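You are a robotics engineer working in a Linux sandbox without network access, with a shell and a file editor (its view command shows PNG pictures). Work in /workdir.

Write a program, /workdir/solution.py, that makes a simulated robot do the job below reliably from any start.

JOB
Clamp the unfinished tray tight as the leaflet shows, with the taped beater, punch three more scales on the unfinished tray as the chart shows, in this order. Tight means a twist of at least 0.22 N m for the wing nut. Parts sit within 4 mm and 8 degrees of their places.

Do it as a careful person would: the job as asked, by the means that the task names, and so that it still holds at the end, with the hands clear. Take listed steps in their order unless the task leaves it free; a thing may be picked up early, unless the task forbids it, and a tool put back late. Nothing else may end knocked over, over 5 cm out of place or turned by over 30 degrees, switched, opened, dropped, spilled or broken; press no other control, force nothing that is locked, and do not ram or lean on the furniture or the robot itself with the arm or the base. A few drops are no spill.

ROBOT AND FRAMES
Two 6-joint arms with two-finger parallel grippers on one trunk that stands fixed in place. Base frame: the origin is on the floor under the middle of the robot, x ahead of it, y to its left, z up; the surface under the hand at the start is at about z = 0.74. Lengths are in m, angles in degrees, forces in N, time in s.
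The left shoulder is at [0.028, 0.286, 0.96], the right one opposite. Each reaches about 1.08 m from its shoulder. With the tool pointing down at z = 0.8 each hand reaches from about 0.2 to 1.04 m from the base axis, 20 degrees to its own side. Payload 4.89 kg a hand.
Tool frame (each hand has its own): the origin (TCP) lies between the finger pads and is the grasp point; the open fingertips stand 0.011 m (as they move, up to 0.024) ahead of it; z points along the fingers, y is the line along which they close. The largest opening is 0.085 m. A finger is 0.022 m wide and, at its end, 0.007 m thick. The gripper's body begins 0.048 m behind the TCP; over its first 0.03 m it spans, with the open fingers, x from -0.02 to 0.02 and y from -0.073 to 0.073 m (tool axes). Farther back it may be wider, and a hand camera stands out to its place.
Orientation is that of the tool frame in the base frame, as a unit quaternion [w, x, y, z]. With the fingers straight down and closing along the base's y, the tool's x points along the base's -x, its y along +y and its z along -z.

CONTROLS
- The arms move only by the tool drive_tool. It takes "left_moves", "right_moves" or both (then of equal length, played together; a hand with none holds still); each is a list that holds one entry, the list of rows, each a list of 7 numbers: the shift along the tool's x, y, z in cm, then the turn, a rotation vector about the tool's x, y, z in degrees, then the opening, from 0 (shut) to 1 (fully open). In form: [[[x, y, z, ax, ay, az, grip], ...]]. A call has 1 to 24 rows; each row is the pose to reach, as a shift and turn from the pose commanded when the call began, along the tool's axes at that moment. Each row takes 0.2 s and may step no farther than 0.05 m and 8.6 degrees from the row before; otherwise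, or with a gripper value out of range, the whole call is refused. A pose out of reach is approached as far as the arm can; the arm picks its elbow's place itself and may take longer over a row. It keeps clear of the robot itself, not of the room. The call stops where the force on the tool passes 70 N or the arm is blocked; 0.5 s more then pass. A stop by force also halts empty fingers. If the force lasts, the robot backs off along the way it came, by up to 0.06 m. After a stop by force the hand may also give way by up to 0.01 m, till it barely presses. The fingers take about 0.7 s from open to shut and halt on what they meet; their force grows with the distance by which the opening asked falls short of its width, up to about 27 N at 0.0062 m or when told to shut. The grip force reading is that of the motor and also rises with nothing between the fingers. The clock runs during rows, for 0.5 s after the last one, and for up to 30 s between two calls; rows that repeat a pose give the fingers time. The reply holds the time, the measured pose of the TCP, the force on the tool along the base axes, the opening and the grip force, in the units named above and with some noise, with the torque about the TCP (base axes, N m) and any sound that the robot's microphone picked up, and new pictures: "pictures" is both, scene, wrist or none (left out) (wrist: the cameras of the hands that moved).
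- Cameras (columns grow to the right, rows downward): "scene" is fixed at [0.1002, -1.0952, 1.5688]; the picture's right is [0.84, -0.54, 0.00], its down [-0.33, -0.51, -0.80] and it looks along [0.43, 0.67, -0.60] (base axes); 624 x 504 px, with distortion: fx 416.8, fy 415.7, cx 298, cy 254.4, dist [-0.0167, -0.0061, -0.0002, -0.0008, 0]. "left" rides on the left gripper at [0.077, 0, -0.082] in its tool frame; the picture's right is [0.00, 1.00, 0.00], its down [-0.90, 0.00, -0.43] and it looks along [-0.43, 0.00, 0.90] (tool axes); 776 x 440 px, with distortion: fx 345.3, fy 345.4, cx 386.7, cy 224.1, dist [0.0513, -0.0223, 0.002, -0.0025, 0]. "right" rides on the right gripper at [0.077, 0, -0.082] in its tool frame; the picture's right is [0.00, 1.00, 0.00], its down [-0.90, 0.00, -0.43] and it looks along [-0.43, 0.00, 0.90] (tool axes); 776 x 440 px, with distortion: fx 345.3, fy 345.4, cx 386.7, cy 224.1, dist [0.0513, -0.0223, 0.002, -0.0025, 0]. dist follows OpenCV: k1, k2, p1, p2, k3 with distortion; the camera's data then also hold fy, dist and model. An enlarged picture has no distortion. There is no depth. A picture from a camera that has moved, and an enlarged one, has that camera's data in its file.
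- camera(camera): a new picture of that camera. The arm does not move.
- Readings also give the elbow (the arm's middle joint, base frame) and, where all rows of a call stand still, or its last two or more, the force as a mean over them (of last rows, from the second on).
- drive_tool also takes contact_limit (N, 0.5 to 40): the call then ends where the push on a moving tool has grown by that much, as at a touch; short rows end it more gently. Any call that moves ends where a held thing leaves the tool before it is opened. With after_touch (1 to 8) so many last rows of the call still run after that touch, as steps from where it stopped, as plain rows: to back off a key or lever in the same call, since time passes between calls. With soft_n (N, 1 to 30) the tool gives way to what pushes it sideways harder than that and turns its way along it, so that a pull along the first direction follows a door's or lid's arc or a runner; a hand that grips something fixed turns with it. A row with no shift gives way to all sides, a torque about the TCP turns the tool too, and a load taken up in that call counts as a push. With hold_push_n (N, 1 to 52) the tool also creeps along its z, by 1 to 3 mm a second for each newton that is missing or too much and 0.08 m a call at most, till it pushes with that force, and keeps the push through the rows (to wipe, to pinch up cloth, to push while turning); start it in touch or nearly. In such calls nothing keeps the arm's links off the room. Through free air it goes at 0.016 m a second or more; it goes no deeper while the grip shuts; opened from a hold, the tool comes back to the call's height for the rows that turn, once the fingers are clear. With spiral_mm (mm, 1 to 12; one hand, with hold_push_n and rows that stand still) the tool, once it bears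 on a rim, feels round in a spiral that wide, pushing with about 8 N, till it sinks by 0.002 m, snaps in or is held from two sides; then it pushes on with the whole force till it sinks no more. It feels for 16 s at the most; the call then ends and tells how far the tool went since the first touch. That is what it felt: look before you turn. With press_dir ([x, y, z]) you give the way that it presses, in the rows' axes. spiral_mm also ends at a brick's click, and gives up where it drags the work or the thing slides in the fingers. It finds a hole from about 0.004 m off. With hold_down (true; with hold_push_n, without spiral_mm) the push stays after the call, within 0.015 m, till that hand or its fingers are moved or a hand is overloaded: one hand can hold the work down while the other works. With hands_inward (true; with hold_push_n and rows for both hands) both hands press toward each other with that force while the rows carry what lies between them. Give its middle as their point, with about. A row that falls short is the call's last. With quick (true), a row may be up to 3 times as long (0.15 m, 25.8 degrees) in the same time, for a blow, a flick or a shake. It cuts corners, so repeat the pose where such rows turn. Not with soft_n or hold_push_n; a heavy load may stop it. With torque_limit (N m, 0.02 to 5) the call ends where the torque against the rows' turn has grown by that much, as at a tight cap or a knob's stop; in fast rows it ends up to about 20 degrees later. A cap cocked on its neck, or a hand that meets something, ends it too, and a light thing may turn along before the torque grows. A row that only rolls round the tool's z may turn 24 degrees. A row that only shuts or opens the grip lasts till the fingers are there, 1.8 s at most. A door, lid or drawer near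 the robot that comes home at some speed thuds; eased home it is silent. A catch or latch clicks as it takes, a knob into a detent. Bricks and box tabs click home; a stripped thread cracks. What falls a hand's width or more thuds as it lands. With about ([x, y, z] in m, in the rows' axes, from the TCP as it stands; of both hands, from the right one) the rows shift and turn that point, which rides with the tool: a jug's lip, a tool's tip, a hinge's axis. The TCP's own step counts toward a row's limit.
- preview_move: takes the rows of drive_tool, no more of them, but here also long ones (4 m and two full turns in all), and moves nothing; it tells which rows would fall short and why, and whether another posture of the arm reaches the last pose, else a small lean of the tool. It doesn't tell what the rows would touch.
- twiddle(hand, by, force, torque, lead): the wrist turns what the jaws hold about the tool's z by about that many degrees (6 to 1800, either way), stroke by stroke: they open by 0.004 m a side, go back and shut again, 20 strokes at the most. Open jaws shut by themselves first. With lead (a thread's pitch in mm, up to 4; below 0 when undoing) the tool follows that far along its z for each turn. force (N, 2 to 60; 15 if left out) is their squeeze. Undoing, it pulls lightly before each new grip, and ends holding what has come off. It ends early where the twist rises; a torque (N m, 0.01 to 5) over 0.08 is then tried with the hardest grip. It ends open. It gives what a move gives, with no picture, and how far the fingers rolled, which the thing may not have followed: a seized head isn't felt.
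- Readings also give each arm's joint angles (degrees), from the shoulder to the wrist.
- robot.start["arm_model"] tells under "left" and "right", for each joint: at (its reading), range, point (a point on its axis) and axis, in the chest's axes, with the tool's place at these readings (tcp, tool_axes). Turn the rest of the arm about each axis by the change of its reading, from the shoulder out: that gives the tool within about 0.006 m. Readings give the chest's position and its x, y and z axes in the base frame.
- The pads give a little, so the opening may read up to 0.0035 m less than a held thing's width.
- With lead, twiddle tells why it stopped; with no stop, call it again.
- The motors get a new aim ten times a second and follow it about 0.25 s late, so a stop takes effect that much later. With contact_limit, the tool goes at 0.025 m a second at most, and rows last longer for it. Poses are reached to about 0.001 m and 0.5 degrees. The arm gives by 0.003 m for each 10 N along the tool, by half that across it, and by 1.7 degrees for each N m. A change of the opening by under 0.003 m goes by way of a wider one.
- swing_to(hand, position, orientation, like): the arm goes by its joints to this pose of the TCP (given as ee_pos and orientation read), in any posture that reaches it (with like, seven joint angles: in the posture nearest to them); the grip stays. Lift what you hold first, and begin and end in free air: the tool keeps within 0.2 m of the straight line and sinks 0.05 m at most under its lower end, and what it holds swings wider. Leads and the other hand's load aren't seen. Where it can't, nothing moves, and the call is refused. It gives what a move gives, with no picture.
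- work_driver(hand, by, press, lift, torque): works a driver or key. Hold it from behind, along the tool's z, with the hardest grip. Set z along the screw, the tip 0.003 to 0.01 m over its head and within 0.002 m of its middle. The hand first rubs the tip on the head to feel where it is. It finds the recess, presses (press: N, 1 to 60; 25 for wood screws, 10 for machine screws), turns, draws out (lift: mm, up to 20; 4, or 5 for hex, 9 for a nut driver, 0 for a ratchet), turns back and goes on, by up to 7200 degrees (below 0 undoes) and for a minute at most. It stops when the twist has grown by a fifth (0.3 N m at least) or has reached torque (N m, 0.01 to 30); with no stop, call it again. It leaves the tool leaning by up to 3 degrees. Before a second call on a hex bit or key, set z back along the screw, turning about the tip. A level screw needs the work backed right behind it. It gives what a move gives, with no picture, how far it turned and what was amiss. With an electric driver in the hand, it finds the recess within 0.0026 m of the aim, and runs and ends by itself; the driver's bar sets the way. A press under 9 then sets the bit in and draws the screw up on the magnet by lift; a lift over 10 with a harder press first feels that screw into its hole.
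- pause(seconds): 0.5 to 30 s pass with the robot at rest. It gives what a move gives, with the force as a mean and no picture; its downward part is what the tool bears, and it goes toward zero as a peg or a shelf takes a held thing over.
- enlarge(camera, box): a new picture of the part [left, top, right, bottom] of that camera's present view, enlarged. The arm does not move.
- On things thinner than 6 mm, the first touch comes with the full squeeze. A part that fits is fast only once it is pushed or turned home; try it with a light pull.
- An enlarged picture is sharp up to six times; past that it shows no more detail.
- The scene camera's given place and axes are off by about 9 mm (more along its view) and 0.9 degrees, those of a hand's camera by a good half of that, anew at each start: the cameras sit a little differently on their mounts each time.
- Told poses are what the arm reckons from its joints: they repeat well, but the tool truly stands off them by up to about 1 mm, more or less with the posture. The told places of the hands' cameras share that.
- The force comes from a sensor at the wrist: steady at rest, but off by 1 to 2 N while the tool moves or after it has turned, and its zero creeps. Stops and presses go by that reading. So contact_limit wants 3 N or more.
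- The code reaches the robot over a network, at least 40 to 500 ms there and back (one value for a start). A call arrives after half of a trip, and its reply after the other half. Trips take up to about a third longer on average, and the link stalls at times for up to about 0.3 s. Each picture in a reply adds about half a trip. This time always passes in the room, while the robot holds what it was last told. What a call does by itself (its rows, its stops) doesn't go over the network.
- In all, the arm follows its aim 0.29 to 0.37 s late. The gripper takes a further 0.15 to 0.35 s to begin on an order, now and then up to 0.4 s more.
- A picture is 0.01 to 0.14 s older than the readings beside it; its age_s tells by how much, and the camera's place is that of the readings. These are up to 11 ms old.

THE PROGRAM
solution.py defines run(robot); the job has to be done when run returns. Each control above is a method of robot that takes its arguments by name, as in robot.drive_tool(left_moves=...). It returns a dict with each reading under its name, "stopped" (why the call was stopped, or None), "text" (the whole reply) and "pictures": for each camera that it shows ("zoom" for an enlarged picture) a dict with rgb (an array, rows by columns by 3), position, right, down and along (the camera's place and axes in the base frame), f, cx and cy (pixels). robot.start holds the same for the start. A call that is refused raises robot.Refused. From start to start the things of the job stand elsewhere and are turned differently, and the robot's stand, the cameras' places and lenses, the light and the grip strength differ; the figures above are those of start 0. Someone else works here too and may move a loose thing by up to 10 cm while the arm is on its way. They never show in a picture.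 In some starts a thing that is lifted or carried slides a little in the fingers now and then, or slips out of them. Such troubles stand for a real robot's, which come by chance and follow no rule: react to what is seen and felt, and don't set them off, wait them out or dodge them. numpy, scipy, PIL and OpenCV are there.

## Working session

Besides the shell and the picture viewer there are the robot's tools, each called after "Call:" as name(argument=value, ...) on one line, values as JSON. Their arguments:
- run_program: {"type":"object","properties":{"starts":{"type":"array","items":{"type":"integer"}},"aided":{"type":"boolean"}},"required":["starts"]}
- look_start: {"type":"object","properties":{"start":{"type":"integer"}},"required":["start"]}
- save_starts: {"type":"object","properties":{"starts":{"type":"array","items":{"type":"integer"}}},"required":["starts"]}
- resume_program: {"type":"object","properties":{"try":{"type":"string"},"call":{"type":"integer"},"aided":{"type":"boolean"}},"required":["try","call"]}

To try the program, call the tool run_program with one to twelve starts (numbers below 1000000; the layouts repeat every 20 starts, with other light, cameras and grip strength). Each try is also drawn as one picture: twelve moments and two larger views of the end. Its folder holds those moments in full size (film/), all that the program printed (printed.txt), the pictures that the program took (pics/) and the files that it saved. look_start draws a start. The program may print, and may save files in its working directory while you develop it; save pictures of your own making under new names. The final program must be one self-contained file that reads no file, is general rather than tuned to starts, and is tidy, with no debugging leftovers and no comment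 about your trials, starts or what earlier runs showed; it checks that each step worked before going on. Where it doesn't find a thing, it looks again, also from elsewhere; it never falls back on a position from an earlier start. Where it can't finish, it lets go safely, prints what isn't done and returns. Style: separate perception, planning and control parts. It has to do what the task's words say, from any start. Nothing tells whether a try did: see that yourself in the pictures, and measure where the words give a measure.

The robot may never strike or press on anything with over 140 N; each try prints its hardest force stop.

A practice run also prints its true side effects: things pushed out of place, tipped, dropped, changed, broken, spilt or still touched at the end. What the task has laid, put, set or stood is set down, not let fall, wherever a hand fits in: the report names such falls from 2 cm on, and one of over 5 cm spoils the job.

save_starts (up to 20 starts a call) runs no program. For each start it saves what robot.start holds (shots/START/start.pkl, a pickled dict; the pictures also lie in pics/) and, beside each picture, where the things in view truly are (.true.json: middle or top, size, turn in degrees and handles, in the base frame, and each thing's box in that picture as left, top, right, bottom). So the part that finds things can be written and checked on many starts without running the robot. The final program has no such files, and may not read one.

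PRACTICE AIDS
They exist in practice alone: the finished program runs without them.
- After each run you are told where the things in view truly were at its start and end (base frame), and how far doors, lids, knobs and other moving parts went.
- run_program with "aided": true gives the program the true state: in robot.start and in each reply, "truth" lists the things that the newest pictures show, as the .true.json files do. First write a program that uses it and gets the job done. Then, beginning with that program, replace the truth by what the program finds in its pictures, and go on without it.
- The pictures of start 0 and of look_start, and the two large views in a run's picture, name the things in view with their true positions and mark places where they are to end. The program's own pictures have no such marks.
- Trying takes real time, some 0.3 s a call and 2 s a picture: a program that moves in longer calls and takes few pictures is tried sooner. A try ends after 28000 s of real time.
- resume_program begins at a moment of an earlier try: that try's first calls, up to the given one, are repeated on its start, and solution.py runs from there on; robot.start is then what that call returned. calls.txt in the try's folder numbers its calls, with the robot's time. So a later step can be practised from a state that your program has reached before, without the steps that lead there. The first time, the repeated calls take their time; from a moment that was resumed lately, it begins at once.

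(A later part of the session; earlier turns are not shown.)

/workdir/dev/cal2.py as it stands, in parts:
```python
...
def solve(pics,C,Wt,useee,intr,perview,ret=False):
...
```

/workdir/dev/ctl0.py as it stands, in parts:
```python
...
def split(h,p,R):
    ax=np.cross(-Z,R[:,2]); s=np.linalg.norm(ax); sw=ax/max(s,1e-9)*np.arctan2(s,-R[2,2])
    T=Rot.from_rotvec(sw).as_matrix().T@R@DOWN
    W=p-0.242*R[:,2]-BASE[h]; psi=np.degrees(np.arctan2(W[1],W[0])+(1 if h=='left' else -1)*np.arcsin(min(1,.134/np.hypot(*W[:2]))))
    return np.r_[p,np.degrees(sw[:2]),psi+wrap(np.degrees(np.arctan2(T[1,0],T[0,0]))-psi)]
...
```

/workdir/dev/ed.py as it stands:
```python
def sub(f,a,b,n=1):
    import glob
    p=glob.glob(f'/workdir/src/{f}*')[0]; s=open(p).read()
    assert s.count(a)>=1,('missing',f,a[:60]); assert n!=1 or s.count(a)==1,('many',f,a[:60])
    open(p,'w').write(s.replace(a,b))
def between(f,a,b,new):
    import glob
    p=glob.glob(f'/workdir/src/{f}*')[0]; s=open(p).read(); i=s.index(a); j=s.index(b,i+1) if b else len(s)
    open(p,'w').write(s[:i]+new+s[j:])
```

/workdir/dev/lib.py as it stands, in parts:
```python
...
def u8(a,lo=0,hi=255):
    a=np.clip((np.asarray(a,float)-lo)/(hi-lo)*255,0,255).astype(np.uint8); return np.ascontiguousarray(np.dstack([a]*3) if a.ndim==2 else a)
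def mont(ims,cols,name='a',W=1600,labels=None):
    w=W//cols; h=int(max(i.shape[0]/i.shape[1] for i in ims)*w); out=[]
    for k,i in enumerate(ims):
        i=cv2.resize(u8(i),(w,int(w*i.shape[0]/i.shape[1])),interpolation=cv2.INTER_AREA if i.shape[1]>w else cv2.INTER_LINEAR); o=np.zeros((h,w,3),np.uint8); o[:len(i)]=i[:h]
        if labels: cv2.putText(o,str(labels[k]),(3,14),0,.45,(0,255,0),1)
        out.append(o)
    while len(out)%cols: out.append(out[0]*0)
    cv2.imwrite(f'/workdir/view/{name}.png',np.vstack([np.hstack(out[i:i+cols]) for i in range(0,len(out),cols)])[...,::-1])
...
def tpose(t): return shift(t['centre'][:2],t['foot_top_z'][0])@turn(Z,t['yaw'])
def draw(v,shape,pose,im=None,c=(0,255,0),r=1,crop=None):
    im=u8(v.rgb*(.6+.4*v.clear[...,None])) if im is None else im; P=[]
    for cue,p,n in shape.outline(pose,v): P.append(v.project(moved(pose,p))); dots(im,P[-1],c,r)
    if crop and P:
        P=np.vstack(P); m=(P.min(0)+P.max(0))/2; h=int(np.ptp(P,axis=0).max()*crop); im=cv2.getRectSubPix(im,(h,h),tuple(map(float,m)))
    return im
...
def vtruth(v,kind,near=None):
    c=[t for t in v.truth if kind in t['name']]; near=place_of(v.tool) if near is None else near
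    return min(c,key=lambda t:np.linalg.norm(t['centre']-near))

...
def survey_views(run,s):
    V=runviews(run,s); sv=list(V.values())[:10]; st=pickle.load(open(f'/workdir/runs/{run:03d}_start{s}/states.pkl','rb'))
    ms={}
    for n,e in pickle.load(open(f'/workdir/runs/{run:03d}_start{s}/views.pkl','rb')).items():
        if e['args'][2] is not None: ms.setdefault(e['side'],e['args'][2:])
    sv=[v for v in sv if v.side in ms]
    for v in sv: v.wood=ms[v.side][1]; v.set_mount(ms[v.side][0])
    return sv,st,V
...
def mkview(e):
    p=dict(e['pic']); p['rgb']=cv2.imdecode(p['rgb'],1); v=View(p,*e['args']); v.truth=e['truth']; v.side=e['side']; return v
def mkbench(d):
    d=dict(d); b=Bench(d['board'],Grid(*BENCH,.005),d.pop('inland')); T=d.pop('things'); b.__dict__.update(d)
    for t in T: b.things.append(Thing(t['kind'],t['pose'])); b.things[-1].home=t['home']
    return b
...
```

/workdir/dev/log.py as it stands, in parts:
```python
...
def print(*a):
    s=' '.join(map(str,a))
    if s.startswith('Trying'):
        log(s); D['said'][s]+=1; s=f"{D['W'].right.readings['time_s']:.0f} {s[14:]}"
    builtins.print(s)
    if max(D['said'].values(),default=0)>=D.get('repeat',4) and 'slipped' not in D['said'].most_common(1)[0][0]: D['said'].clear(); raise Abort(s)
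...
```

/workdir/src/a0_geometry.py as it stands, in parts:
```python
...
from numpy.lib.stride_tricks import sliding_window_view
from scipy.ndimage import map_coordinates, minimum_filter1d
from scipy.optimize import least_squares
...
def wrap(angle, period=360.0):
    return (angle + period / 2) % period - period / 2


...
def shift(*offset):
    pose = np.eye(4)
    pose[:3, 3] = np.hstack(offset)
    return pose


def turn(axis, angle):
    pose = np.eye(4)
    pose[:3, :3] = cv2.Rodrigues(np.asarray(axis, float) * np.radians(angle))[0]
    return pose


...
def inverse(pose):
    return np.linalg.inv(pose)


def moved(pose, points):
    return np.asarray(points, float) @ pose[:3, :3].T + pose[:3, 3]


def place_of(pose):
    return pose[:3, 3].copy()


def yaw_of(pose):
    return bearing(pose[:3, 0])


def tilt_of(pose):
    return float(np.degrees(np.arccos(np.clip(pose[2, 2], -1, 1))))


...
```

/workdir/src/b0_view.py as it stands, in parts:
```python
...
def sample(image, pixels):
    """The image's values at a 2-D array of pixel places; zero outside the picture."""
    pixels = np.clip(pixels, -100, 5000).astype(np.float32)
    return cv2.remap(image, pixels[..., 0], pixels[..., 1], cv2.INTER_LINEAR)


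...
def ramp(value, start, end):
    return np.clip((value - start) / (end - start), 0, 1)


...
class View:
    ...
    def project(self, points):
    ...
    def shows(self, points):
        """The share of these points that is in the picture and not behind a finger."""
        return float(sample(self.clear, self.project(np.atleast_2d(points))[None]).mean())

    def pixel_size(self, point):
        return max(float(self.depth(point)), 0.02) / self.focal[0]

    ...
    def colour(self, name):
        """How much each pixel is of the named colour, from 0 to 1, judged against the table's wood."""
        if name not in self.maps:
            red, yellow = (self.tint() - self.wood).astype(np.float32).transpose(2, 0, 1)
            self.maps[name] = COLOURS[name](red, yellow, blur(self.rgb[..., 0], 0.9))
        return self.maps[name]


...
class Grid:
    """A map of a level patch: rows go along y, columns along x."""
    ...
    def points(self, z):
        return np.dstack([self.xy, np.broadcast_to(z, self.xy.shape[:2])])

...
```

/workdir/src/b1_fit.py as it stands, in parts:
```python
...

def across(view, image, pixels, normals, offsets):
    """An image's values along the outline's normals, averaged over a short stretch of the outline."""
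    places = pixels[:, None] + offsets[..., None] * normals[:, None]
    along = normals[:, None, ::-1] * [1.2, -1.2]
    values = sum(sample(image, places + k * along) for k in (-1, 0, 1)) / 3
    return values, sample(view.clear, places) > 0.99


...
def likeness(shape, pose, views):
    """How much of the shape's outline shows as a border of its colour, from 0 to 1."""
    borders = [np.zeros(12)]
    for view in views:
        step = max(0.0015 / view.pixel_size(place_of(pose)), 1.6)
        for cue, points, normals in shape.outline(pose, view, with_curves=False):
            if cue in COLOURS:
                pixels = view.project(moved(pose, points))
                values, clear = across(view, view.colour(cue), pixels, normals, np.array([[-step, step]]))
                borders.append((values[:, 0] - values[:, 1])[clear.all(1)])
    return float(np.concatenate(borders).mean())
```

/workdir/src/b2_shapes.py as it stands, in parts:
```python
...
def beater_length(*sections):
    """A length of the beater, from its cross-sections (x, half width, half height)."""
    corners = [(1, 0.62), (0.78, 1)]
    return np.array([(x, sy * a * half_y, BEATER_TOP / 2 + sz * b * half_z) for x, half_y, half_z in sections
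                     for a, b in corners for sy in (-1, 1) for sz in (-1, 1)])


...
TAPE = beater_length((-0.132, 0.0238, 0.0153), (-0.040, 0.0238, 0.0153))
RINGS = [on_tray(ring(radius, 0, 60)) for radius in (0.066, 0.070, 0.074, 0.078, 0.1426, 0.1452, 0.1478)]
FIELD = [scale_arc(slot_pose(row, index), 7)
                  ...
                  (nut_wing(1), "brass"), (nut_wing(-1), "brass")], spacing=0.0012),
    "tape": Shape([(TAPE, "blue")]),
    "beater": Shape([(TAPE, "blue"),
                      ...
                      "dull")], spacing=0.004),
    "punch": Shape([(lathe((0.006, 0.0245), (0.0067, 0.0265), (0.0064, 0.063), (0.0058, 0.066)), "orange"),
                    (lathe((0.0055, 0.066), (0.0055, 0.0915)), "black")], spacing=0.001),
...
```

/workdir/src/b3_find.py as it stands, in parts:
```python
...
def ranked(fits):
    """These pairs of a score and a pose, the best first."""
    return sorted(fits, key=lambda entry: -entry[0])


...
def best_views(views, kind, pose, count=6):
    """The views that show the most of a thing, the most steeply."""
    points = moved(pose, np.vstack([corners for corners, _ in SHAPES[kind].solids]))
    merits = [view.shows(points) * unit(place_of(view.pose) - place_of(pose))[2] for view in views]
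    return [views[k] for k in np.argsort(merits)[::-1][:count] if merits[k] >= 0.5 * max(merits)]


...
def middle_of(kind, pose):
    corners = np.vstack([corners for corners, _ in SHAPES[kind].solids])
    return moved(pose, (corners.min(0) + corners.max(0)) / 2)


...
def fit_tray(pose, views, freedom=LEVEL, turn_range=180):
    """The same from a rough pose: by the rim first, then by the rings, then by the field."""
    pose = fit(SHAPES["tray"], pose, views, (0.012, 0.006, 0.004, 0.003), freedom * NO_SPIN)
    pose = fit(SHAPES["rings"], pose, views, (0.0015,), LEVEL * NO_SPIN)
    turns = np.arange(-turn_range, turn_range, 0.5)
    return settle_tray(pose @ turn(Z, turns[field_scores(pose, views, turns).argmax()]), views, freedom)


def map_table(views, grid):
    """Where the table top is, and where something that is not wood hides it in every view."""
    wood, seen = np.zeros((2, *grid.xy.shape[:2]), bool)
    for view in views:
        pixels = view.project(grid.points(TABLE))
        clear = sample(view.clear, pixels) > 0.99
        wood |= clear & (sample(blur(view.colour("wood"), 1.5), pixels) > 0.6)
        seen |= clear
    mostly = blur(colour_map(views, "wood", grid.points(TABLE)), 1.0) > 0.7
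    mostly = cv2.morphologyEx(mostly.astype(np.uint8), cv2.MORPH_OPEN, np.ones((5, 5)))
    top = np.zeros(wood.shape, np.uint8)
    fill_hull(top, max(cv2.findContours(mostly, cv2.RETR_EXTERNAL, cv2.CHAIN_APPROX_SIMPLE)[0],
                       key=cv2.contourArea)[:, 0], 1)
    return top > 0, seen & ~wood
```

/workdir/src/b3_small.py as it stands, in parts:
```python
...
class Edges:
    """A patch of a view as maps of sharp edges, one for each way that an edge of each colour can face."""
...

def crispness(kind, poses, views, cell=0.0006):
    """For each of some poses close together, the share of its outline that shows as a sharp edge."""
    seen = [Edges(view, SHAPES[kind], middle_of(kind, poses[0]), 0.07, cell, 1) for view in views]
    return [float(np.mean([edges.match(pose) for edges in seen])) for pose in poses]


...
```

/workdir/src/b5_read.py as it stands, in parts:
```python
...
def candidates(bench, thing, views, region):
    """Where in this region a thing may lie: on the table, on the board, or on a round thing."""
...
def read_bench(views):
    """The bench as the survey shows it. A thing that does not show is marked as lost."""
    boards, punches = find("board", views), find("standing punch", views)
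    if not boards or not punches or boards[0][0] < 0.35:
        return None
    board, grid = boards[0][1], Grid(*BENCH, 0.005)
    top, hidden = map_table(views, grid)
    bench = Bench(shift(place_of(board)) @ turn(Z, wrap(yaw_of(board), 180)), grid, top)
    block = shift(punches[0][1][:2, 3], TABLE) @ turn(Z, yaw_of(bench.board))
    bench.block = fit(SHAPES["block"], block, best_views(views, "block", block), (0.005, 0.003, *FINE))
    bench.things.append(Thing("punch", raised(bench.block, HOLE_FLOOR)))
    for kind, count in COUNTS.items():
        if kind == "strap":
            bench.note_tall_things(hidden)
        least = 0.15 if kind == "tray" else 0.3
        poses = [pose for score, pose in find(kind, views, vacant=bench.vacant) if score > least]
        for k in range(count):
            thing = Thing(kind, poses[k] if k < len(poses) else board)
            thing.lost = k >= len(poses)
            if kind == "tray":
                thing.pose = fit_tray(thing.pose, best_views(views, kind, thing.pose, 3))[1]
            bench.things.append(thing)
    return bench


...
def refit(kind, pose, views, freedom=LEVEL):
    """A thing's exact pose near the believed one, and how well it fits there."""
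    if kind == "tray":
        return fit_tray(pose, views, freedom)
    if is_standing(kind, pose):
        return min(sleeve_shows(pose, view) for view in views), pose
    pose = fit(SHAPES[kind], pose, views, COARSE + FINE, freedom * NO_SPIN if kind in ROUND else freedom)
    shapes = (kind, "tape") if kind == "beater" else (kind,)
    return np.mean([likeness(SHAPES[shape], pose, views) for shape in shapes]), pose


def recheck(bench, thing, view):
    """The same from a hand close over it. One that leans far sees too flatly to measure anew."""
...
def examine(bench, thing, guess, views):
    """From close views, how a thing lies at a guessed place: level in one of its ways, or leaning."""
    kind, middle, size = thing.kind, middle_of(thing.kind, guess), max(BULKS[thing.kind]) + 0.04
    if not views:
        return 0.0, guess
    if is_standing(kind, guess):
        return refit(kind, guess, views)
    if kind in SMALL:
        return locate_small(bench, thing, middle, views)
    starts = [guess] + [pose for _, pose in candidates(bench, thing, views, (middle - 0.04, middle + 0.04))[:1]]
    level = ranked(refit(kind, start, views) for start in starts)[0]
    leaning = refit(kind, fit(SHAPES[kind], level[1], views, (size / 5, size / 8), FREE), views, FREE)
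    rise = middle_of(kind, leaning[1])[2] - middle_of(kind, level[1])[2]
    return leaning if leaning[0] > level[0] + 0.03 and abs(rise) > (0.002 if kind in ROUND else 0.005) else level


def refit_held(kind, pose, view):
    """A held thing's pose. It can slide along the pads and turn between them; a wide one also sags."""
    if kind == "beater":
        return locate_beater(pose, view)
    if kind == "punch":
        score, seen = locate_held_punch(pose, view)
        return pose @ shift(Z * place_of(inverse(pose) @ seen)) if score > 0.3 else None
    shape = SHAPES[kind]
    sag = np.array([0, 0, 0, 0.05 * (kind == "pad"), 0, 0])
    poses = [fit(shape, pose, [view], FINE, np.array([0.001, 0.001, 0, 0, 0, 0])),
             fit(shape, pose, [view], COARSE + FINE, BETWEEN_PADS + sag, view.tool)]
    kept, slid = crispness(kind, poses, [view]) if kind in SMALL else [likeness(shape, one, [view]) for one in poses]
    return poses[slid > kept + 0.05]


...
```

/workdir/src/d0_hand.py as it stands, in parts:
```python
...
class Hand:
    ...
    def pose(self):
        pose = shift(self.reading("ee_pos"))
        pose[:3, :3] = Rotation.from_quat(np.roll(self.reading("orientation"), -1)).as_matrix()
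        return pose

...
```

```bash
cd /workdir/dev; export OMP_NUM_THREADS=1; cat > e1.py <<'E'
from ed import *
sub('b3_small','''def crispness(kind, poses, views, cell=0.0006):
    """For each of some poses close together, the share of its outline that shows as a sharp edge."""
    seen = [Edges(view, SHAPES[kind], middle_of(kind, poses[0]), 0.07, cell, 1) for view in views]''','''def crispness(kind, poses, views, cell=0.0006, radius=0.07):
    """For each of some poses close together, the share of its outline that shows as a sharp edge."""
    seen = [Edges(view, SHAPES[kind], middle_of(kind, poses[0]), radius, cell, 1) for view in views]''')
sub('b5_read','''    shapes = (kind, "tape") if kind == "beater" else (kind,)
    return np.mean([likeness(SHAPES[shape], pose, views) for shape in shapes]), pose
''','''    if kind == "beater":
        return (likeness(SHAPES["tape"], pose, views) + crispness(kind, [pose], views, 0.0014, 0.24)[0]) / 2, pose
    return likeness(SHAPES[kind], pose, views), pose


def lookalikes(kind, pose):
    """This pose and those that its colours hardly tell from it: the beater turned round about its tape."""
    return [pose, pose @ shift(2 * TAPE[:, 0].mean() * X) @ turn(Z, 180)] if kind == "beater" else [pose]
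''')
between('b5_read','    starts = [guess] + [pose','\n\n\ndef refit_held','''    starts = [guess] + [pose for _, pose in candidates(bench, thing, views, (middle - 0.04, middle + 0.04))[:1]]
    level = ranked(refit(kind, pose, views) for start in starts for pose in lookalikes(kind, start))[0]
    rough = fit(SHAPES["tape" if kind == "beater" else kind], level[1], views, (size / 5, size / 8, size / 16), FREE)
    leaning = ranked(refit(kind, pose, views, FREE) for pose in lookalikes(kind, rough))[0]
    rise = middle_of(kind, leaning[1])[2] - middle_of(kind, level[1])[2]
    return leaning if leaning[0] > level[0] + 0.03 and abs(rise) > (0.002 if kind in ROUND else 0.005) else level''')
sub('b5_read','''            if kind == "tray":
                thing.pose = fit_tray(thing.pose, best_views(views, kind, thing.pose, 3))[1]
''','''            if kind in ("tray", "beater"):
                nearest = best_views(views, kind, thing.pose, 3)
                thing.pose = ranked(refit(kind, pose, nearest) for pose in lookalikes(kind, thing.pose))[0][1]
''')
between('b3_find','    top = np.zeros(wood.shape, np.uint8)','\n\n\n','''    outline = max(cv2.findContours(mostly, cv2.RETR_EXTERNAL, cv2.CHAIN_APPROX_SIMPLE)[0], key=cv2.contourArea)
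    top = cv2.rectangle(np.zeros(wood.shape, np.uint8), cv2.boundingRect(outline), 1, -1)
    return top > 0, seen & ~wood''')
E
python e1.py; cat > t44.py <<'E'
from lib import *
from multiprocessing import Pool
C=pickle.load(open('beat49.pkl','rb'))
if len(sys.argv)>1: SHAPES['beater'].solids[1]=(SHAPES['beater'].solids[1][0],sys.argv[1])
def one(i):
    name,w,s0,E,bd=C[i]; V=[mkview(e) for e in E]; b=mkbench(bd)
    for t,(k,p) in zip(b.things,E[-1]['things']): t.pose=p
    th=b.one('beater')
    try: T=vtruth(V[-1],'beater')
    except Exception: return None
    t0=time.time()
    if w=='confirm': s,p=recheck(b,th,V[0])
    else:
        # guess: where both views look
        A=sum(np.eye(3)-np.outer(d,d) for d in [v.pose[:3,2] for v in V]); c=np.linalg.solve(A,sum((np.eye(3)-np.outer(v.pose[:3,2],v.pose[:3,2]))@place_of(v.pose) for v in V))
        th.lost=True; F=candidates(b,th,V,(c-.04,c+.04))
        if not F: return name,w,s0,0,np.zeros(3),0,0,0,0,None
        s,p=examine(b,th,F[0][1],V)
    fl=refit('beater',lookalikes('beater',p)[1],V,FREE if tilt_of(p)>.1 else LEVEL)[0]
    e=(middle_of('beater',p)-T['centre'])@turn(Z,T['yaw'])[:3,:3]*1000
    return name,w,s0,s,e,wrap(yaw_of(p)-T['yaw']),(round(tilt_of(p)),T['tilt']),fl,time.time()-t0,draw(V[0],SHAPES['beater'],p)
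with Pool(2) as P: R=[r for r in P.map(one,range(len(C))) if r]
ims=[];lab=[]
for r in R:
    bad=abs(r[4]).max()>6 or abs(r[5])>2
    if bad or r[3]<.6 or (r[1]=='inspect' and r[6][1]>0):
        print(r[0],r[1],r[2],f'{r[3]:.2f} flip {r[7]:.2f}',r[4].round(),round(r[5],1),r[6],f'{r[8]:.1f}s')
        if bad and r[9] is not None: ims.append(r[9]); lab.append(r[0])
for w in('confirm','inspect'):
    G=[r for r in R if r[1]==w and abs(r[4]).max()<20 and r[3]>0]
    print(w,len(G),'score',np.percentile([r[3] for r in G],[0,10,50]).round(2),'margin',np.percentile([r[3]-r[7] for r in G],[0,10,50]).round(2),'rms',np.sqrt(np.mean([r[4]**2 for r in G],0)).round(1),np.std([r[5] for r in G]).round(2))
if ims: mont(ims[:12],4,labels=lab)
E
python t44.py; echo; python t44.py edge
```

```text
044_start15.283 confirm 0.62 0.59 flip 0.51 [-0.  1.  0.] -0.1 (0, 0) 0.9s
044_start15.295 confirm 0.6 0.58 flip 0.50 [-1. -0.  0.] 0.3 (0, 0) 1.0s
044_start2.348 confirm 0.51 0.51 flip 0.45 [-10.  -0.   0.] -0.7 (0, 0) 1.0s
044_start9.281 confirm 0.44 0.45 flip 0.37 [-5. -0.  0.] 0.0 (0, 0) 0.9s
044_start9.292 inspect 0.44 0.55 flip 0.44 [1. 0. 0.] 0.2 (0, 0) 10.5s
044_start9.296 inspect 0.5 0.56 flip 0.43 [1. 0. 0.] 0.0 (0, 0) 11.4s
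044_start9.298 confirm 0.46 0.51 flip 0.40 [-4. -0.  0.] -0.1 (0, 0) 0.8s
044_start9.310 confirm 0.34 0.45 flip 0.34 [-5. -0.  0.] -0.5 (0, 0) 1.1s
045_start40.310 confirm 0.42 0.53 flip 0.47 [-7. -0.  0.] -0.0 (0, 0) 0.8s
045_start40.321 inspect 0.49 0.55 flip 0.48 [ 1. -0.  0.] -0.1 (0, 0) 11.2s
045_start40.323 confirm 0.6 0.63 flip 0.56 [-6. -0.  1.] -0.2 (6, 0) 1.1s
045_start40.335 confirm 0.54 0.59 flip 0.56 [1. 0. 0.] 0.4 (0, 0) 0.8s
045_start40.533 confirm 0.55 0.60 flip 0.72 [-2.  1.  3.] -0.1 (6, 0) 0.8s
045_start44.300 confirm 0.58 0.58 flip 0.49 [-1. -1.  0.] 0.0 (0, 0) 1.1s
045_start44.312 confirm 0.55 0.55 flip 0.42 [-1. -0.  0.] -0.3 (0, 0) 1.0s
045_start46.326 inspect 0.53 0.59 flip 0.50 [1. 0. 0.] 0.2 (0, 0) 10.0s
045_start53.421 inspect 0.52 0.62 flip 0.53 [-0. -0.  0.] -0.6 (0, 180) 12.6s
048_start80.275 confirm 0.54 0.59 flip 0.52 [-6. -1.  0.] -0.0 (0, 0) 1.8s
048_start80.294 inspect 0.63 0.69 flip 0.59 [ 1. -0.  0.] 0.1 (0, 180) 11.9s
048_start82.311 confirm 0.52 0.58 flip 0.52 [-11.  -0.   0.] -0.8 (0, 0) 1.3s
048_start82.323 confirm 0.69 0.66 flip 0.57 [-7. -0.  0.] 0.2 (0, 0) 0.9s
048_start84.379 confirm 0.34 0.36 flip 0.20 [ 0. -1.  0.] -0.0 (0, 0) 1.0s
048_start84.394 confirm 0.34 0.42 flip 0.28 [ 8. -0.  0.] 0.1 (0, 0) 0.8s
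048_start86.292 confirm 0.45 0.48 flip 0.32 [11. -0.  0.] 0.2 (0, 0) 1.5s
048_start86.303 confirm 0.37 0.42 flip 0.27 [21.  0.  0.] -0.1 (0, 0) 1.1s
048_start89.323 confirm 0.27 0.31 flip 0.19 [ 3. -1.  0.] 0.4 (0, 0) 0.9s
048_start89.339 confirm 0.51 0.58 flip 0.64 [-0. -1.  0.] 0.1 (0, 0) 0.9s
048_start89.358 inspect 0.52 0.59 flip 0.49 [ 0. -0.  0.] -0.1 (0, 0) 10.4s
048_start89.361 confirm 0.26 0.31 flip 0.19 [ 2. -1.  0.] 0.1 (0, 0) 0.8s
048_start89.374 inspect 0.52 0.60 flip 0.50 [ 0. -0.  0.] -0.1 (0, 0) 10.9s
048_start89.377 confirm 0.5 0.56 flip 0.63 [-1. -1.  0.] -0.1 (0, 0) 0.9s
048_start90.302 confirm 0.44 0.48 flip 0.50 [-0. -0.  0.] 0.4 (0, 0) 1.0s
048_start90.316 confirm 0.53 0.58 flip 0.65 [0. 0. 0.] 0.5 (0, 0) 0.9s
049_start102.288 confirm 0.42 0.55 flip 0.50 [-8. -0.  0.] -0.6 (0, 0) 0.8s
049_start102.301 inspect 0.44 0.56 flip 0.50 [0. 1. 6.] 0.2 (7, 0) 10.7s
049_start102.305 inspect 0.48 0.59 flip 0.43 [ 1. -0.  0.] -0.6 (0, 0) 10.3s
049_start102.307 confirm 0.55 0.60 flip 0.41 [2. 0. 0.] -0.7 (0, 0) 0.9s
049_start102.342 inspect 0.44 0.64 flip 0.63 [  0. -10.  30.] -4.7 (9, 10) 15.3s
049_start102.346 inspect 0.53 0.53 flip 0.43 [ 5. -1. -1.] -2.0 (0, 10) 16.0s
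049_start102.348 confirm 0.58 0.64 flip 0.69 [-168.   -2.   17.] -179.4 (6, 10) 1.0s
049_start102.410 inspect 0.48 0.57 flip 0.46 [ 2. -0.  0.] 0.2 (0, 0) 12.2s
049_start104.321 confirm 0.48 0.52 flip 0.39 [-1. -0.  0.] -0.1 (0, 0) 1.0s
049_start107.323 inspect 0.6 0.74 flip 0.61 [ 1. -0.  0.] 0.5 (0, 180) 12.6s
049_start107.428 inspect 0.55 0.65 flip 0.55 [ 2. -1.  0.] 0.1 (0, 180) 11.9s
049_start109.268 confirm 0.36 0.43 flip 0.45 [ 1. -2.  0.] 0.3 (0, 0) 0.9s
049_start94.644 inspect 0.49 0.58 flip 0.51 [ 1. -0.  0.] 0.4 (0, 0) 11.2s
049_start94.783 inspect 0.45 0.58 flip 0.51 [ 1. -0.  0.] 0.4 (0, 180) 13.3s
049_start95.290 confirm 0.57 0.66 flip 0.59 [-6. -0.  0.] -0.9 (0, 0) 0.9s
049_start95.308 inspect 0.56 0.76 flip 0.62 [2. 0. 0.] 0.2 (15, 13) 11.9s
049_start95.319 inspect 0.55 0.76 flip 0.63 [ 2.  1. -0.] 0.2 (15, 13) 11.7s
confirm 107 score [0.31 0.51 0.76] margin [-0.12  0.01  0.06] rms [2.9 0.5 0.3] 0.31
inspect 35 score [0.53 0.56 0.65] margin [0.06 0.07 0.1 ] rms [1.5 0.5 1.1] 0.45
Still running in the background as job /tmp/bash_jobs.1000/0b518a889f5d (pid 13916).
```

```bash
kill -- -$(cat /tmp/bash_jobs.1000/0b518a889f5d/pid); cd /workdir/dev; export OMP_NUM_THREADS=1; sed -n 18,62p ../src/b0_view.py; grep -n "def colour" -A14 ../src/b0_view.py; cat > t45.py <<'E'
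from lib import *
C={c[0]:c for c in pickle.load(open('beat49.pkl','rb'))}
ims=[];lab=[]
for n in ['048_start89.323','048_start84.379','048_start86.303','049_start109.268','049_start102.301','044_start9.292']:
    v=mkview(C[n][3][-1]); T=vtruth(v,'beater'); p=tpose(T)
    ims+=[draw(v,SHAPES['beater'],p),u8(np.dstack([v.colour('dull'),v.colour('blue')*0,v.colour('blue')]),0,1)]; lab+=[n,f"{likeness(SHAPES['tape'],p,[v]):.2f}"]
mont(ims,4,labels=lab)
E
python t45.py
```

```text
    cv2.fillConvexPoly(image, cv2.convexHull(corners), value, shift=4)


def ramp(value, start, end):
    return np.clip((value - start) / (end - start), 0, 1)


COLOURS = {
    "brass": lambda red, yellow, light: ramp(yellow, 0.10, 0.45) * ramp(red, 0.48, 0.36),
    "red": lambda red, yellow, light: ramp(red, 0.12, 0.28) * ramp(yellow, 0.65, 0.40),
    "orange": lambda red, yellow, light: ramp(light * red, 18, 40) * ramp(yellow.clip(max=0.9) - 1.7 * red, 0.4, 0.2),
    "steel": lambda red, yellow, light: ramp(red + yellow, -0.13, -0.35) * ramp(red + yellow, -1.1, -0.8),
    "dull": lambda red, yellow, light: ramp(red + yellow, -0.06, -0.20),
    "blue": lambda red, yellow, light: ramp(red + yellow, -0.68, -1.00),
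    "wood": lambda red, yellow, light: ramp(np.hypot(red, 0.6 * yellow), 0.14, 0.09),
    "black": lambda red, yellow, light: ramp(light, 130, 50),
}


class View:
    """A hand camera's picture, and the place from which it was taken."""

    def __init__(self, picture, tool_place, opening, mount=None, wood=None):
        self.rgb = np.asarray(picture["rgb"], np.float32)
        self.focal = np.array([picture["f"], picture.get("fy", picture["f"])])
        self.middle = np.array([picture["cx"], picture["cy"]])
        self.distortion = np.array(picture.get("dist", np.zeros(5)), float)
        axes = Rotation.from_matrix(np.c_[picture["right"], picture["down"], picture["along"]])
        self.tool = shift(tool_place)
        self.tool[:3, :3] = axes.as_matrix() @ CAMERA[:3, :3].T
        self.opening, self.wood = opening, wood
        self.maps = {}
        self.set_mount(mount)

    def set_mount(self, mount):
        """Take in how the camera sits (None while that is unknown) and mask the fingers."""
        self.pose = self.tool @ CAMERA @ (np.eye(4) if mount is None else mount)
        self.clear = np.ones(self.rgb.shape[:2], np.float32)
        self.hide(self.tool, finger_solids(self.opening), 0.006 if mount is None else 0.0007)

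    def hide(self, pose, solids, margin):
        """Mask what these convex solids cover."""
        for corners in solids:
            grown = (corners[:, None] + box(*[(-margin, margin)] * 3)).reshape(-1, 3)
            fill_hull(self.clear, self.project(moved(pose, grown)), 0)
105:    def colour(self, name):
106-        """How much each pixel is of the named colour, from 0 to 1, judged against the table's wood."""
107-        if name not in self.maps:
108-            red, yellow = (self.tint() - self.wood).astype(np.float32).transpose(2, 0, 1)
109-            self.maps[name] = COLOURS[name](red, yellow, blur(self.rgb[..., 0], 0.9))
110-        return self.maps[name]
111-
112-
113-def meet_level(camera, rays, z):
114-    rays = rays @ camera[:3, :3].T
115-    return camera[:3, 3] + rays * ((z - camera[2, 3]) / np.minimum(rays[:, 2], -1e-3))[:, None]
116-
117-
118-class Grid:
119-    """A map of a level patch: rows go along y, columns along x."""bash: kill: (-13916) - No such process
```

View /workdir/view/a.png

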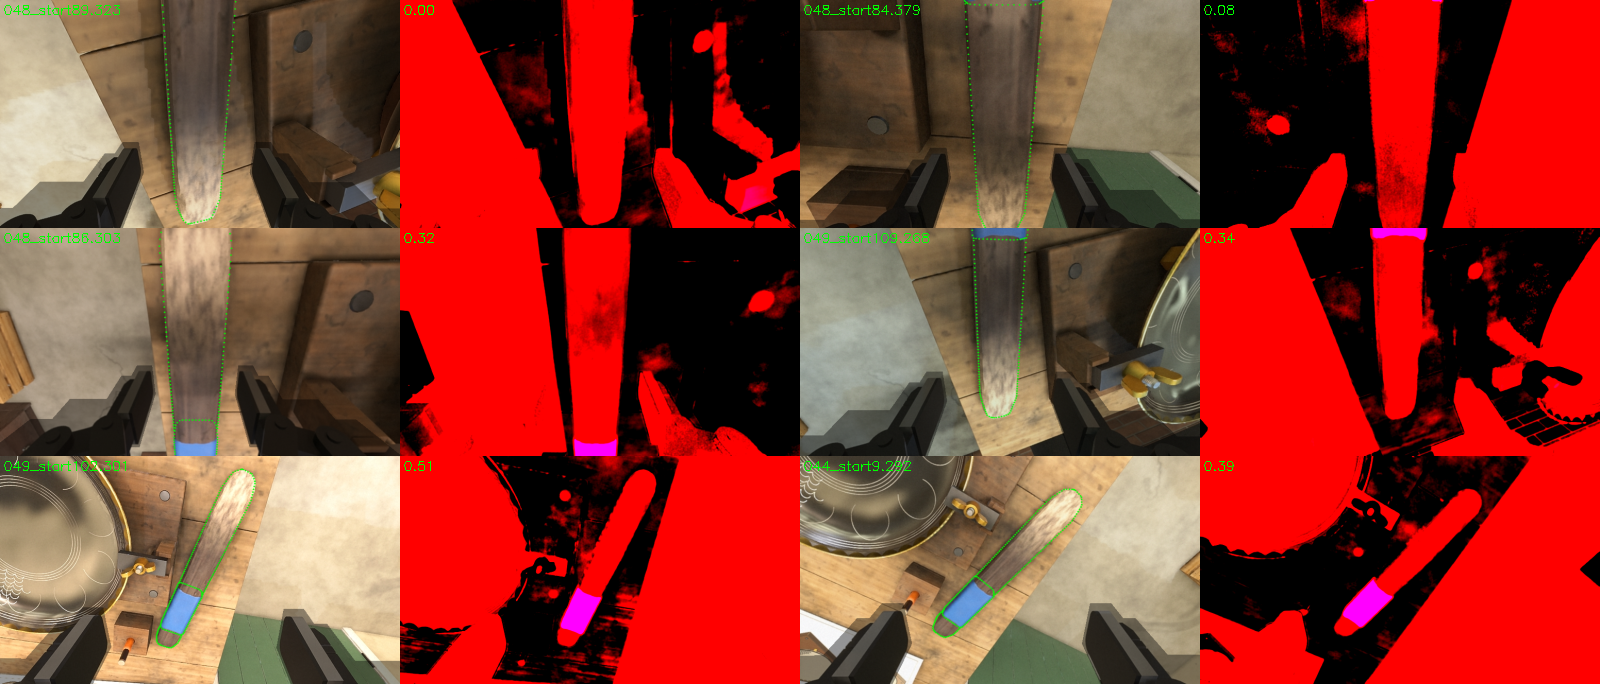

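```bash
cd /workdir/dev; export OMP_NUM_THREADS=1; tail -3 /tmp/bash_jobs.1000/0b518a889f5d/stdout; cat > t45.py <<'E'
from lib import *
ims=[];lab=[]
for s in list(range(80,100)):
    d=glob.glob(f'../runs/04[89]_start{s}')
    if not d: d=glob.glob('../runs/04[4-6]_start48')+glob.glob('../runs/04[4-6]_start8')
    sv,st,V=survey_views(int(d[0][8:11]),int(d[0].split('start')[1]))
    v=sv[0]; T=vtruth(v,'beater'); p=tpose(T)
    g=Grid((-.2,-.03),(.2,.03),.0005); P=moved(p,g.points(BEATER_TOP).reshape(-1,3)).reshape(*g.xy.shape[:2],3)
    im=u8(sample(v.rgb,v.project(P)))
    for x in(-.179,-.132,-.04,.179): im[::4,int((x+.2)/.0005)]=(0,255,0)
    ims.append(im); lab.append(f"{s} {T['size']}")
mont(ims,2,labels=lab,W=1200)
E
python t45.py
```

```text
049_start95.319 inspect 0.55 0.76 flip 0.62 [2. 0. 1.] 0.2 (12, 13) 15.0s
confirm 108 score [0.25 0.49 0.73] margin [-0.24 -0.03  0.04] rms [2.5 0.8 0.3] 0.62
inspect 35 score [0.53 0.58 0.66] margin [0.09 0.1  0.12] rms [1.2 0.4 0.1] 0.32Traceback (most recent call last):
  File "/workdir/dev/t45.py", line 6, in <module>
    sv,st,V=survey_views(int(d[0][8:11]),int(d[0].split('start')[1]))
                             ~^^^
IndexError: list index out of range
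```

View /workdir/view/a.png

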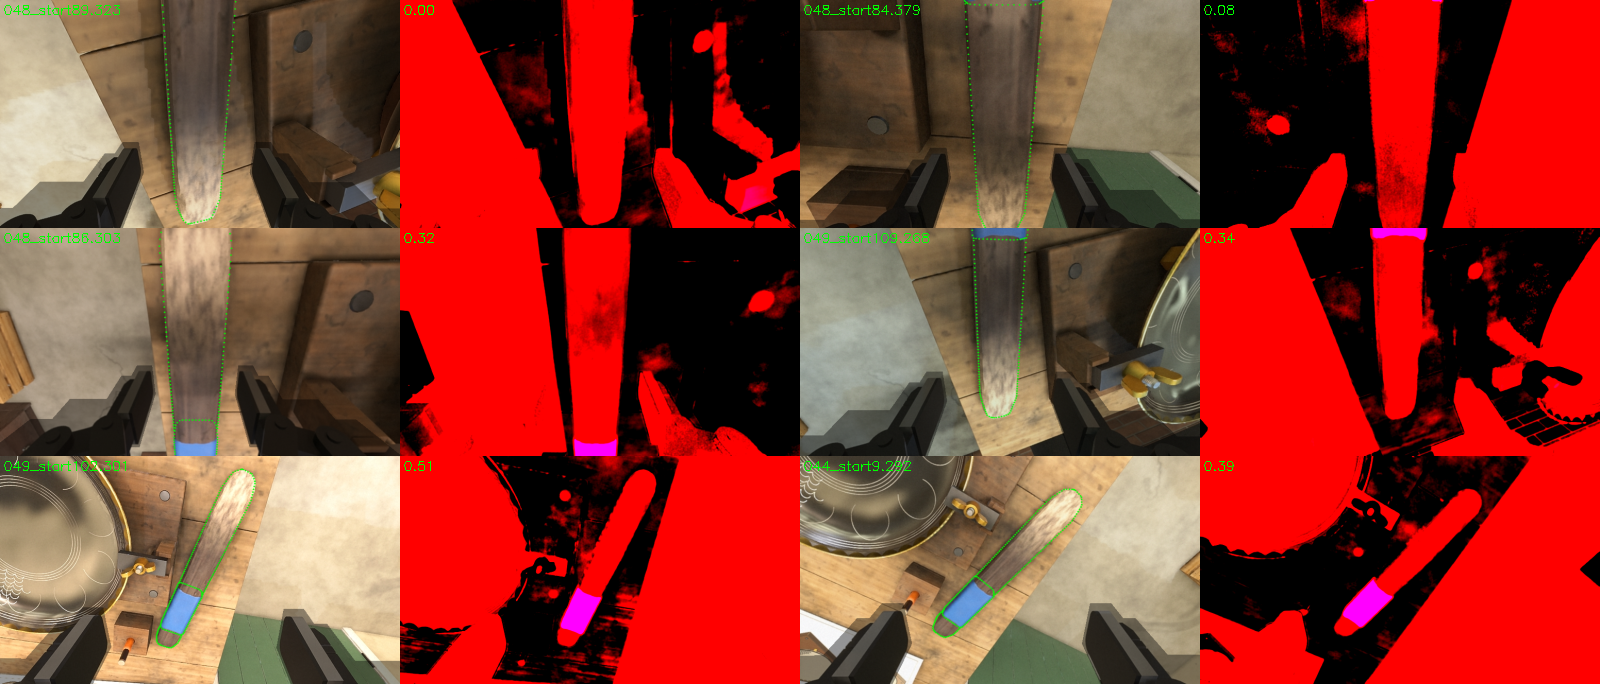

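```bash
cd /workdir/dev; export OMP_NUM_THREADS=1; sed -i 's/    if not d: d=glob.*/    if not d: continue/' t45.py; python t45.py
```

```text
(no output)
```

View /workdir/view/a.png

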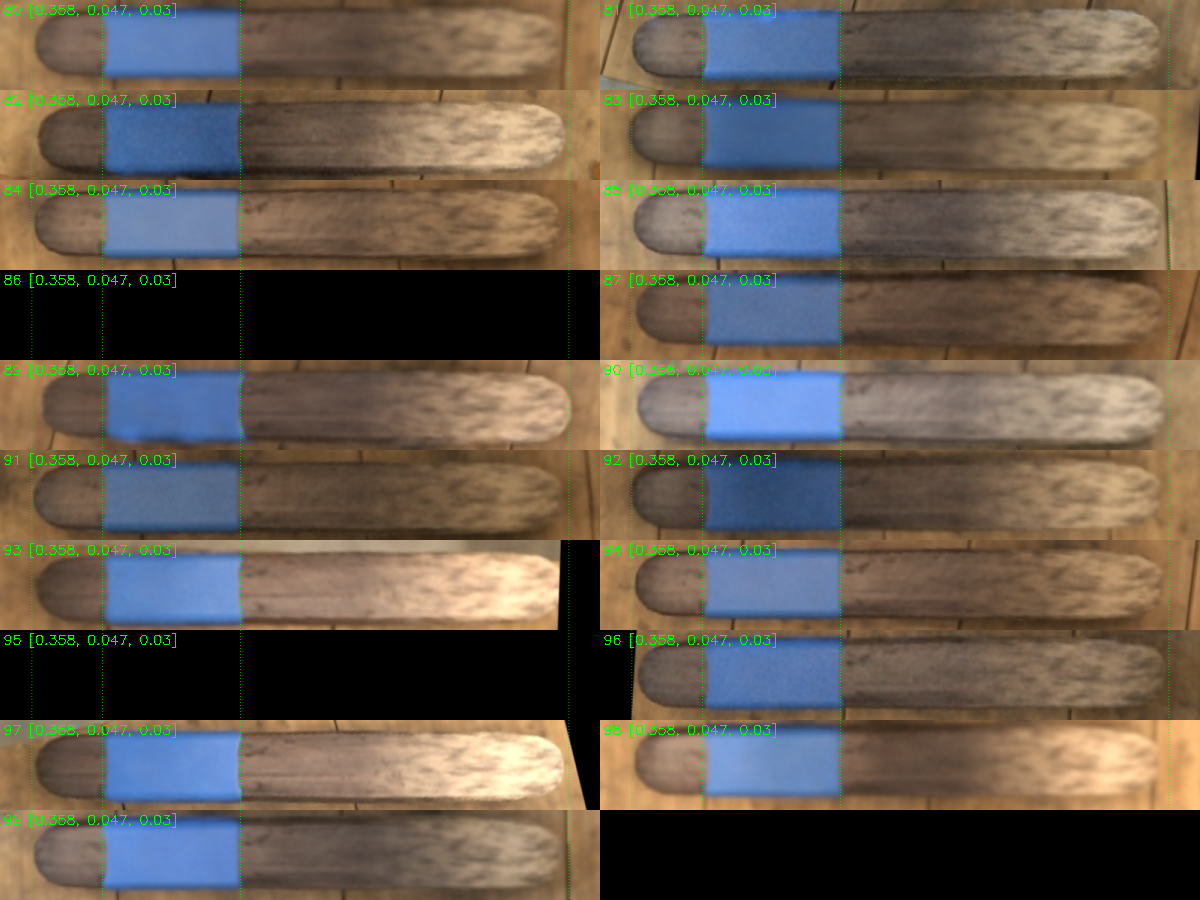

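```bash
cd /workdir/dev; export OMP_NUM_THREADS=1; sed -n 1,30p ../src/a0_geometry.py; cat > e1.py <<'E'
from ed import *
sub('b3_small','cell=0.0006, radius=0.07):','cell=0.0006):')
sub('b3_small','poses[0]), radius, cell, 1)','poses[0]), 0.07, cell, 1)')
sub('b1_fit','''def across(view, image''','''class TapedBar(Shape):
    """A bar along x with blue tape round it. Of each border of the tape, the half that faces the camera shows."""

    def outline(self, pose, view, with_curves=True, masked=True):
        tape, eye = self.solids[0][0], moved(inverse(pose), place_of(view.pose))
        middle, half = tape.mean(0), np.ptp(tape, axis=0) / 2
        parts = super().outline(pose, view, with_curves, masked)
        for points in (points for cue, points, _ in parts if cue == "blue"):
            outward = (points - middle) * [0, 1, 1]
            at_end = abs(points[:, 0] - middle[0]) > half[0] - 1e-6
            hidden = at_end & ((outward / half ** 2 * (eye - points)).sum(1) < 0)
            points[hidden] -= 2 * outward[hidden]
        return parts


def across(view, image''')
sub('b1_fit','''    return float(np.concatenate(borders).mean())
''','''    return float(np.concatenate(borders).mean())


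def contrast(shape, pose, views):
    """How much of the shape's outline stands out in any way from what is behind it, from 0 to 1."""
    borders = [np.zeros(12)]
    for view in views:
        step = max(0.003 / view.pixel_size(place_of(pose)), 2.5)
        for _, points, normals in shape.outline(pose, view, with_curves=False):
            values, clear = across(view, view.rgb, view.project(moved(pose, points)), normals, np.array([[-step, step]]))
            change = uniform_filter1d(np.diff(np.log(values + 30), axis=1)[:, 0], 7, axis=0)
            change -= 0.7 * change.mean(1, keepdims=True)
            borders.append(ramp(np.linalg.norm(change, axis=1), 0.04, 0.12)[clear.all(1)])
    return float(np.concatenate(borders).mean())
''')
sub('a0_','minimum_filter1d','minimum_filter1d, uniform_filter1d')
between('b2_shapes','    "tape": Shape','    "punch": Shape','''    "tape": TapedBar([(TAPE, "blue")]),
    "beater": TapedBar([(TAPE, "blue"), (SHAFT, "dull")], spacing=0.004),
''')
sub('b2_shapes','RINGS = [','''SHAFT = beater_length((-0.179, 0.008, 0.007), (-0.173, 0.017, 0.012), (-0.158, 0.0225, 0.0145),
                      (0.145, 0.0235, 0.015), (0.171, 0.017, 0.012), (0.179, 0.008, 0.007))
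RINGS = [''')
sub('b5_read','crispness(kind, [pose], views, 0.0014, 0.24)[0]','contrast(SHAPES[kind], pose, views)')
E
python e1.py; sed -i "s/if bad or r\[3\]<.6 or (r\[1\]=='inspect' and r\[6\]\[1\]>0):/if bad or r[3]<.6 or (r[1]=='inspect' and 0<r[6][1]<180):/" t44.py; timeout 550 python t44.py
```

```text
"""Clamp the tray as the leaflet shows, then punch three scales as the chart shows.

The file has four parts: geometry and the sizes of the things, perception (pictures to poses),
planning (grasps and routes that keep clear of the room), and control (hands, skills, the job).
Lengths are in m and angles in degrees; a pose is a 4 x 4 matrix in the base frame.
"""
import contextlib
import copy
import functools
import itertools
from collections import namedtuple

import cv2
import numpy as np
from numpy.lib.stride_tricks import sliding_window_view
from scipy.ndimage import map_coordinates, minimum_filter1d
from scipy.optimize import least_squares
from scipy.spatial.distance import cdist
from scipy.spatial.transform import Rotation

# ======================================================================================
# Geometry
# ======================================================================================

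X, Y, Z = np.eye(3)
DOWN = np.diag([-1.0, 1.0, -1.0, 1.0])


def unit(v):
    return v / np.maximum(np.linalg.norm(v, axis=-1, keepdims=True), 1e-12)
045_start44.312 confirm 0.55 0.55 flip 0.46 [ 1. -0.  0.] -0.3 (0, 0) 0.1s
048_start84.379 confirm 0.34 0.44 flip 0.21 [ 2. -1.  0.] 0.0 (0, 0) 0.1s
048_start89.323 confirm 0.27 0.35 flip 0.19 [ 3. -1.  0.] 0.4 (0, 0) 0.1s
048_start89.361 confirm 0.26 0.35 flip 0.19 [ 2. -1.  0.] 0.1 (0, 0) 0.1s
048_start90.302 confirm 0.44 0.55 flip 0.53 [2. 0. 0.] 0.4 (0, 0) 0.1s
049_start102.342 inspect 0.44 0.84 flip 0.72 [ 1. -1.  0.] 0.3 (9, 10) 8.2s
049_start102.346 inspect 0.53 0.62 flip 0.44 [ 3. -1. -2.] -2.0 (0, 10) 7.8s
049_start102.348 confirm 0.58 0.63 flip 0.82 [-168.   -2.   17.] -179.4 (6, 10) 0.1s
049_start104.321 confirm 0.48 0.50 flip 0.36 [ 1. -0.  0.] 0.0 (0, 0) 0.1s
049_start104.333 confirm 0.57 0.57 flip 0.52 [1. 0. 0.] 0.3 (0, 0) 0.1s
049_start109.268 confirm 0.36 0.53 flip 0.54 [ 2. -2.  0.] 0.4 (0, 0) 0.1s
049_start95.308 inspect 0.56 0.84 flip 0.68 [2. 0. 0.] 0.1 (15, 13) 5.8s
049_start95.319 inspect 0.55 0.85 flip 0.68 [ 2.  1. -1.] 0.2 (15, 13) 4.7s
confirm 108 score [0.35 0.62 0.85] margin [-0.13 -0.    0.07] rms [0.9 0.5 0.3] 0.3
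inspect 36 score [0.62 0.7  0.74] margin [0.07 0.08 0.11] rms [1.2 0.5 0.4] 0.45
```

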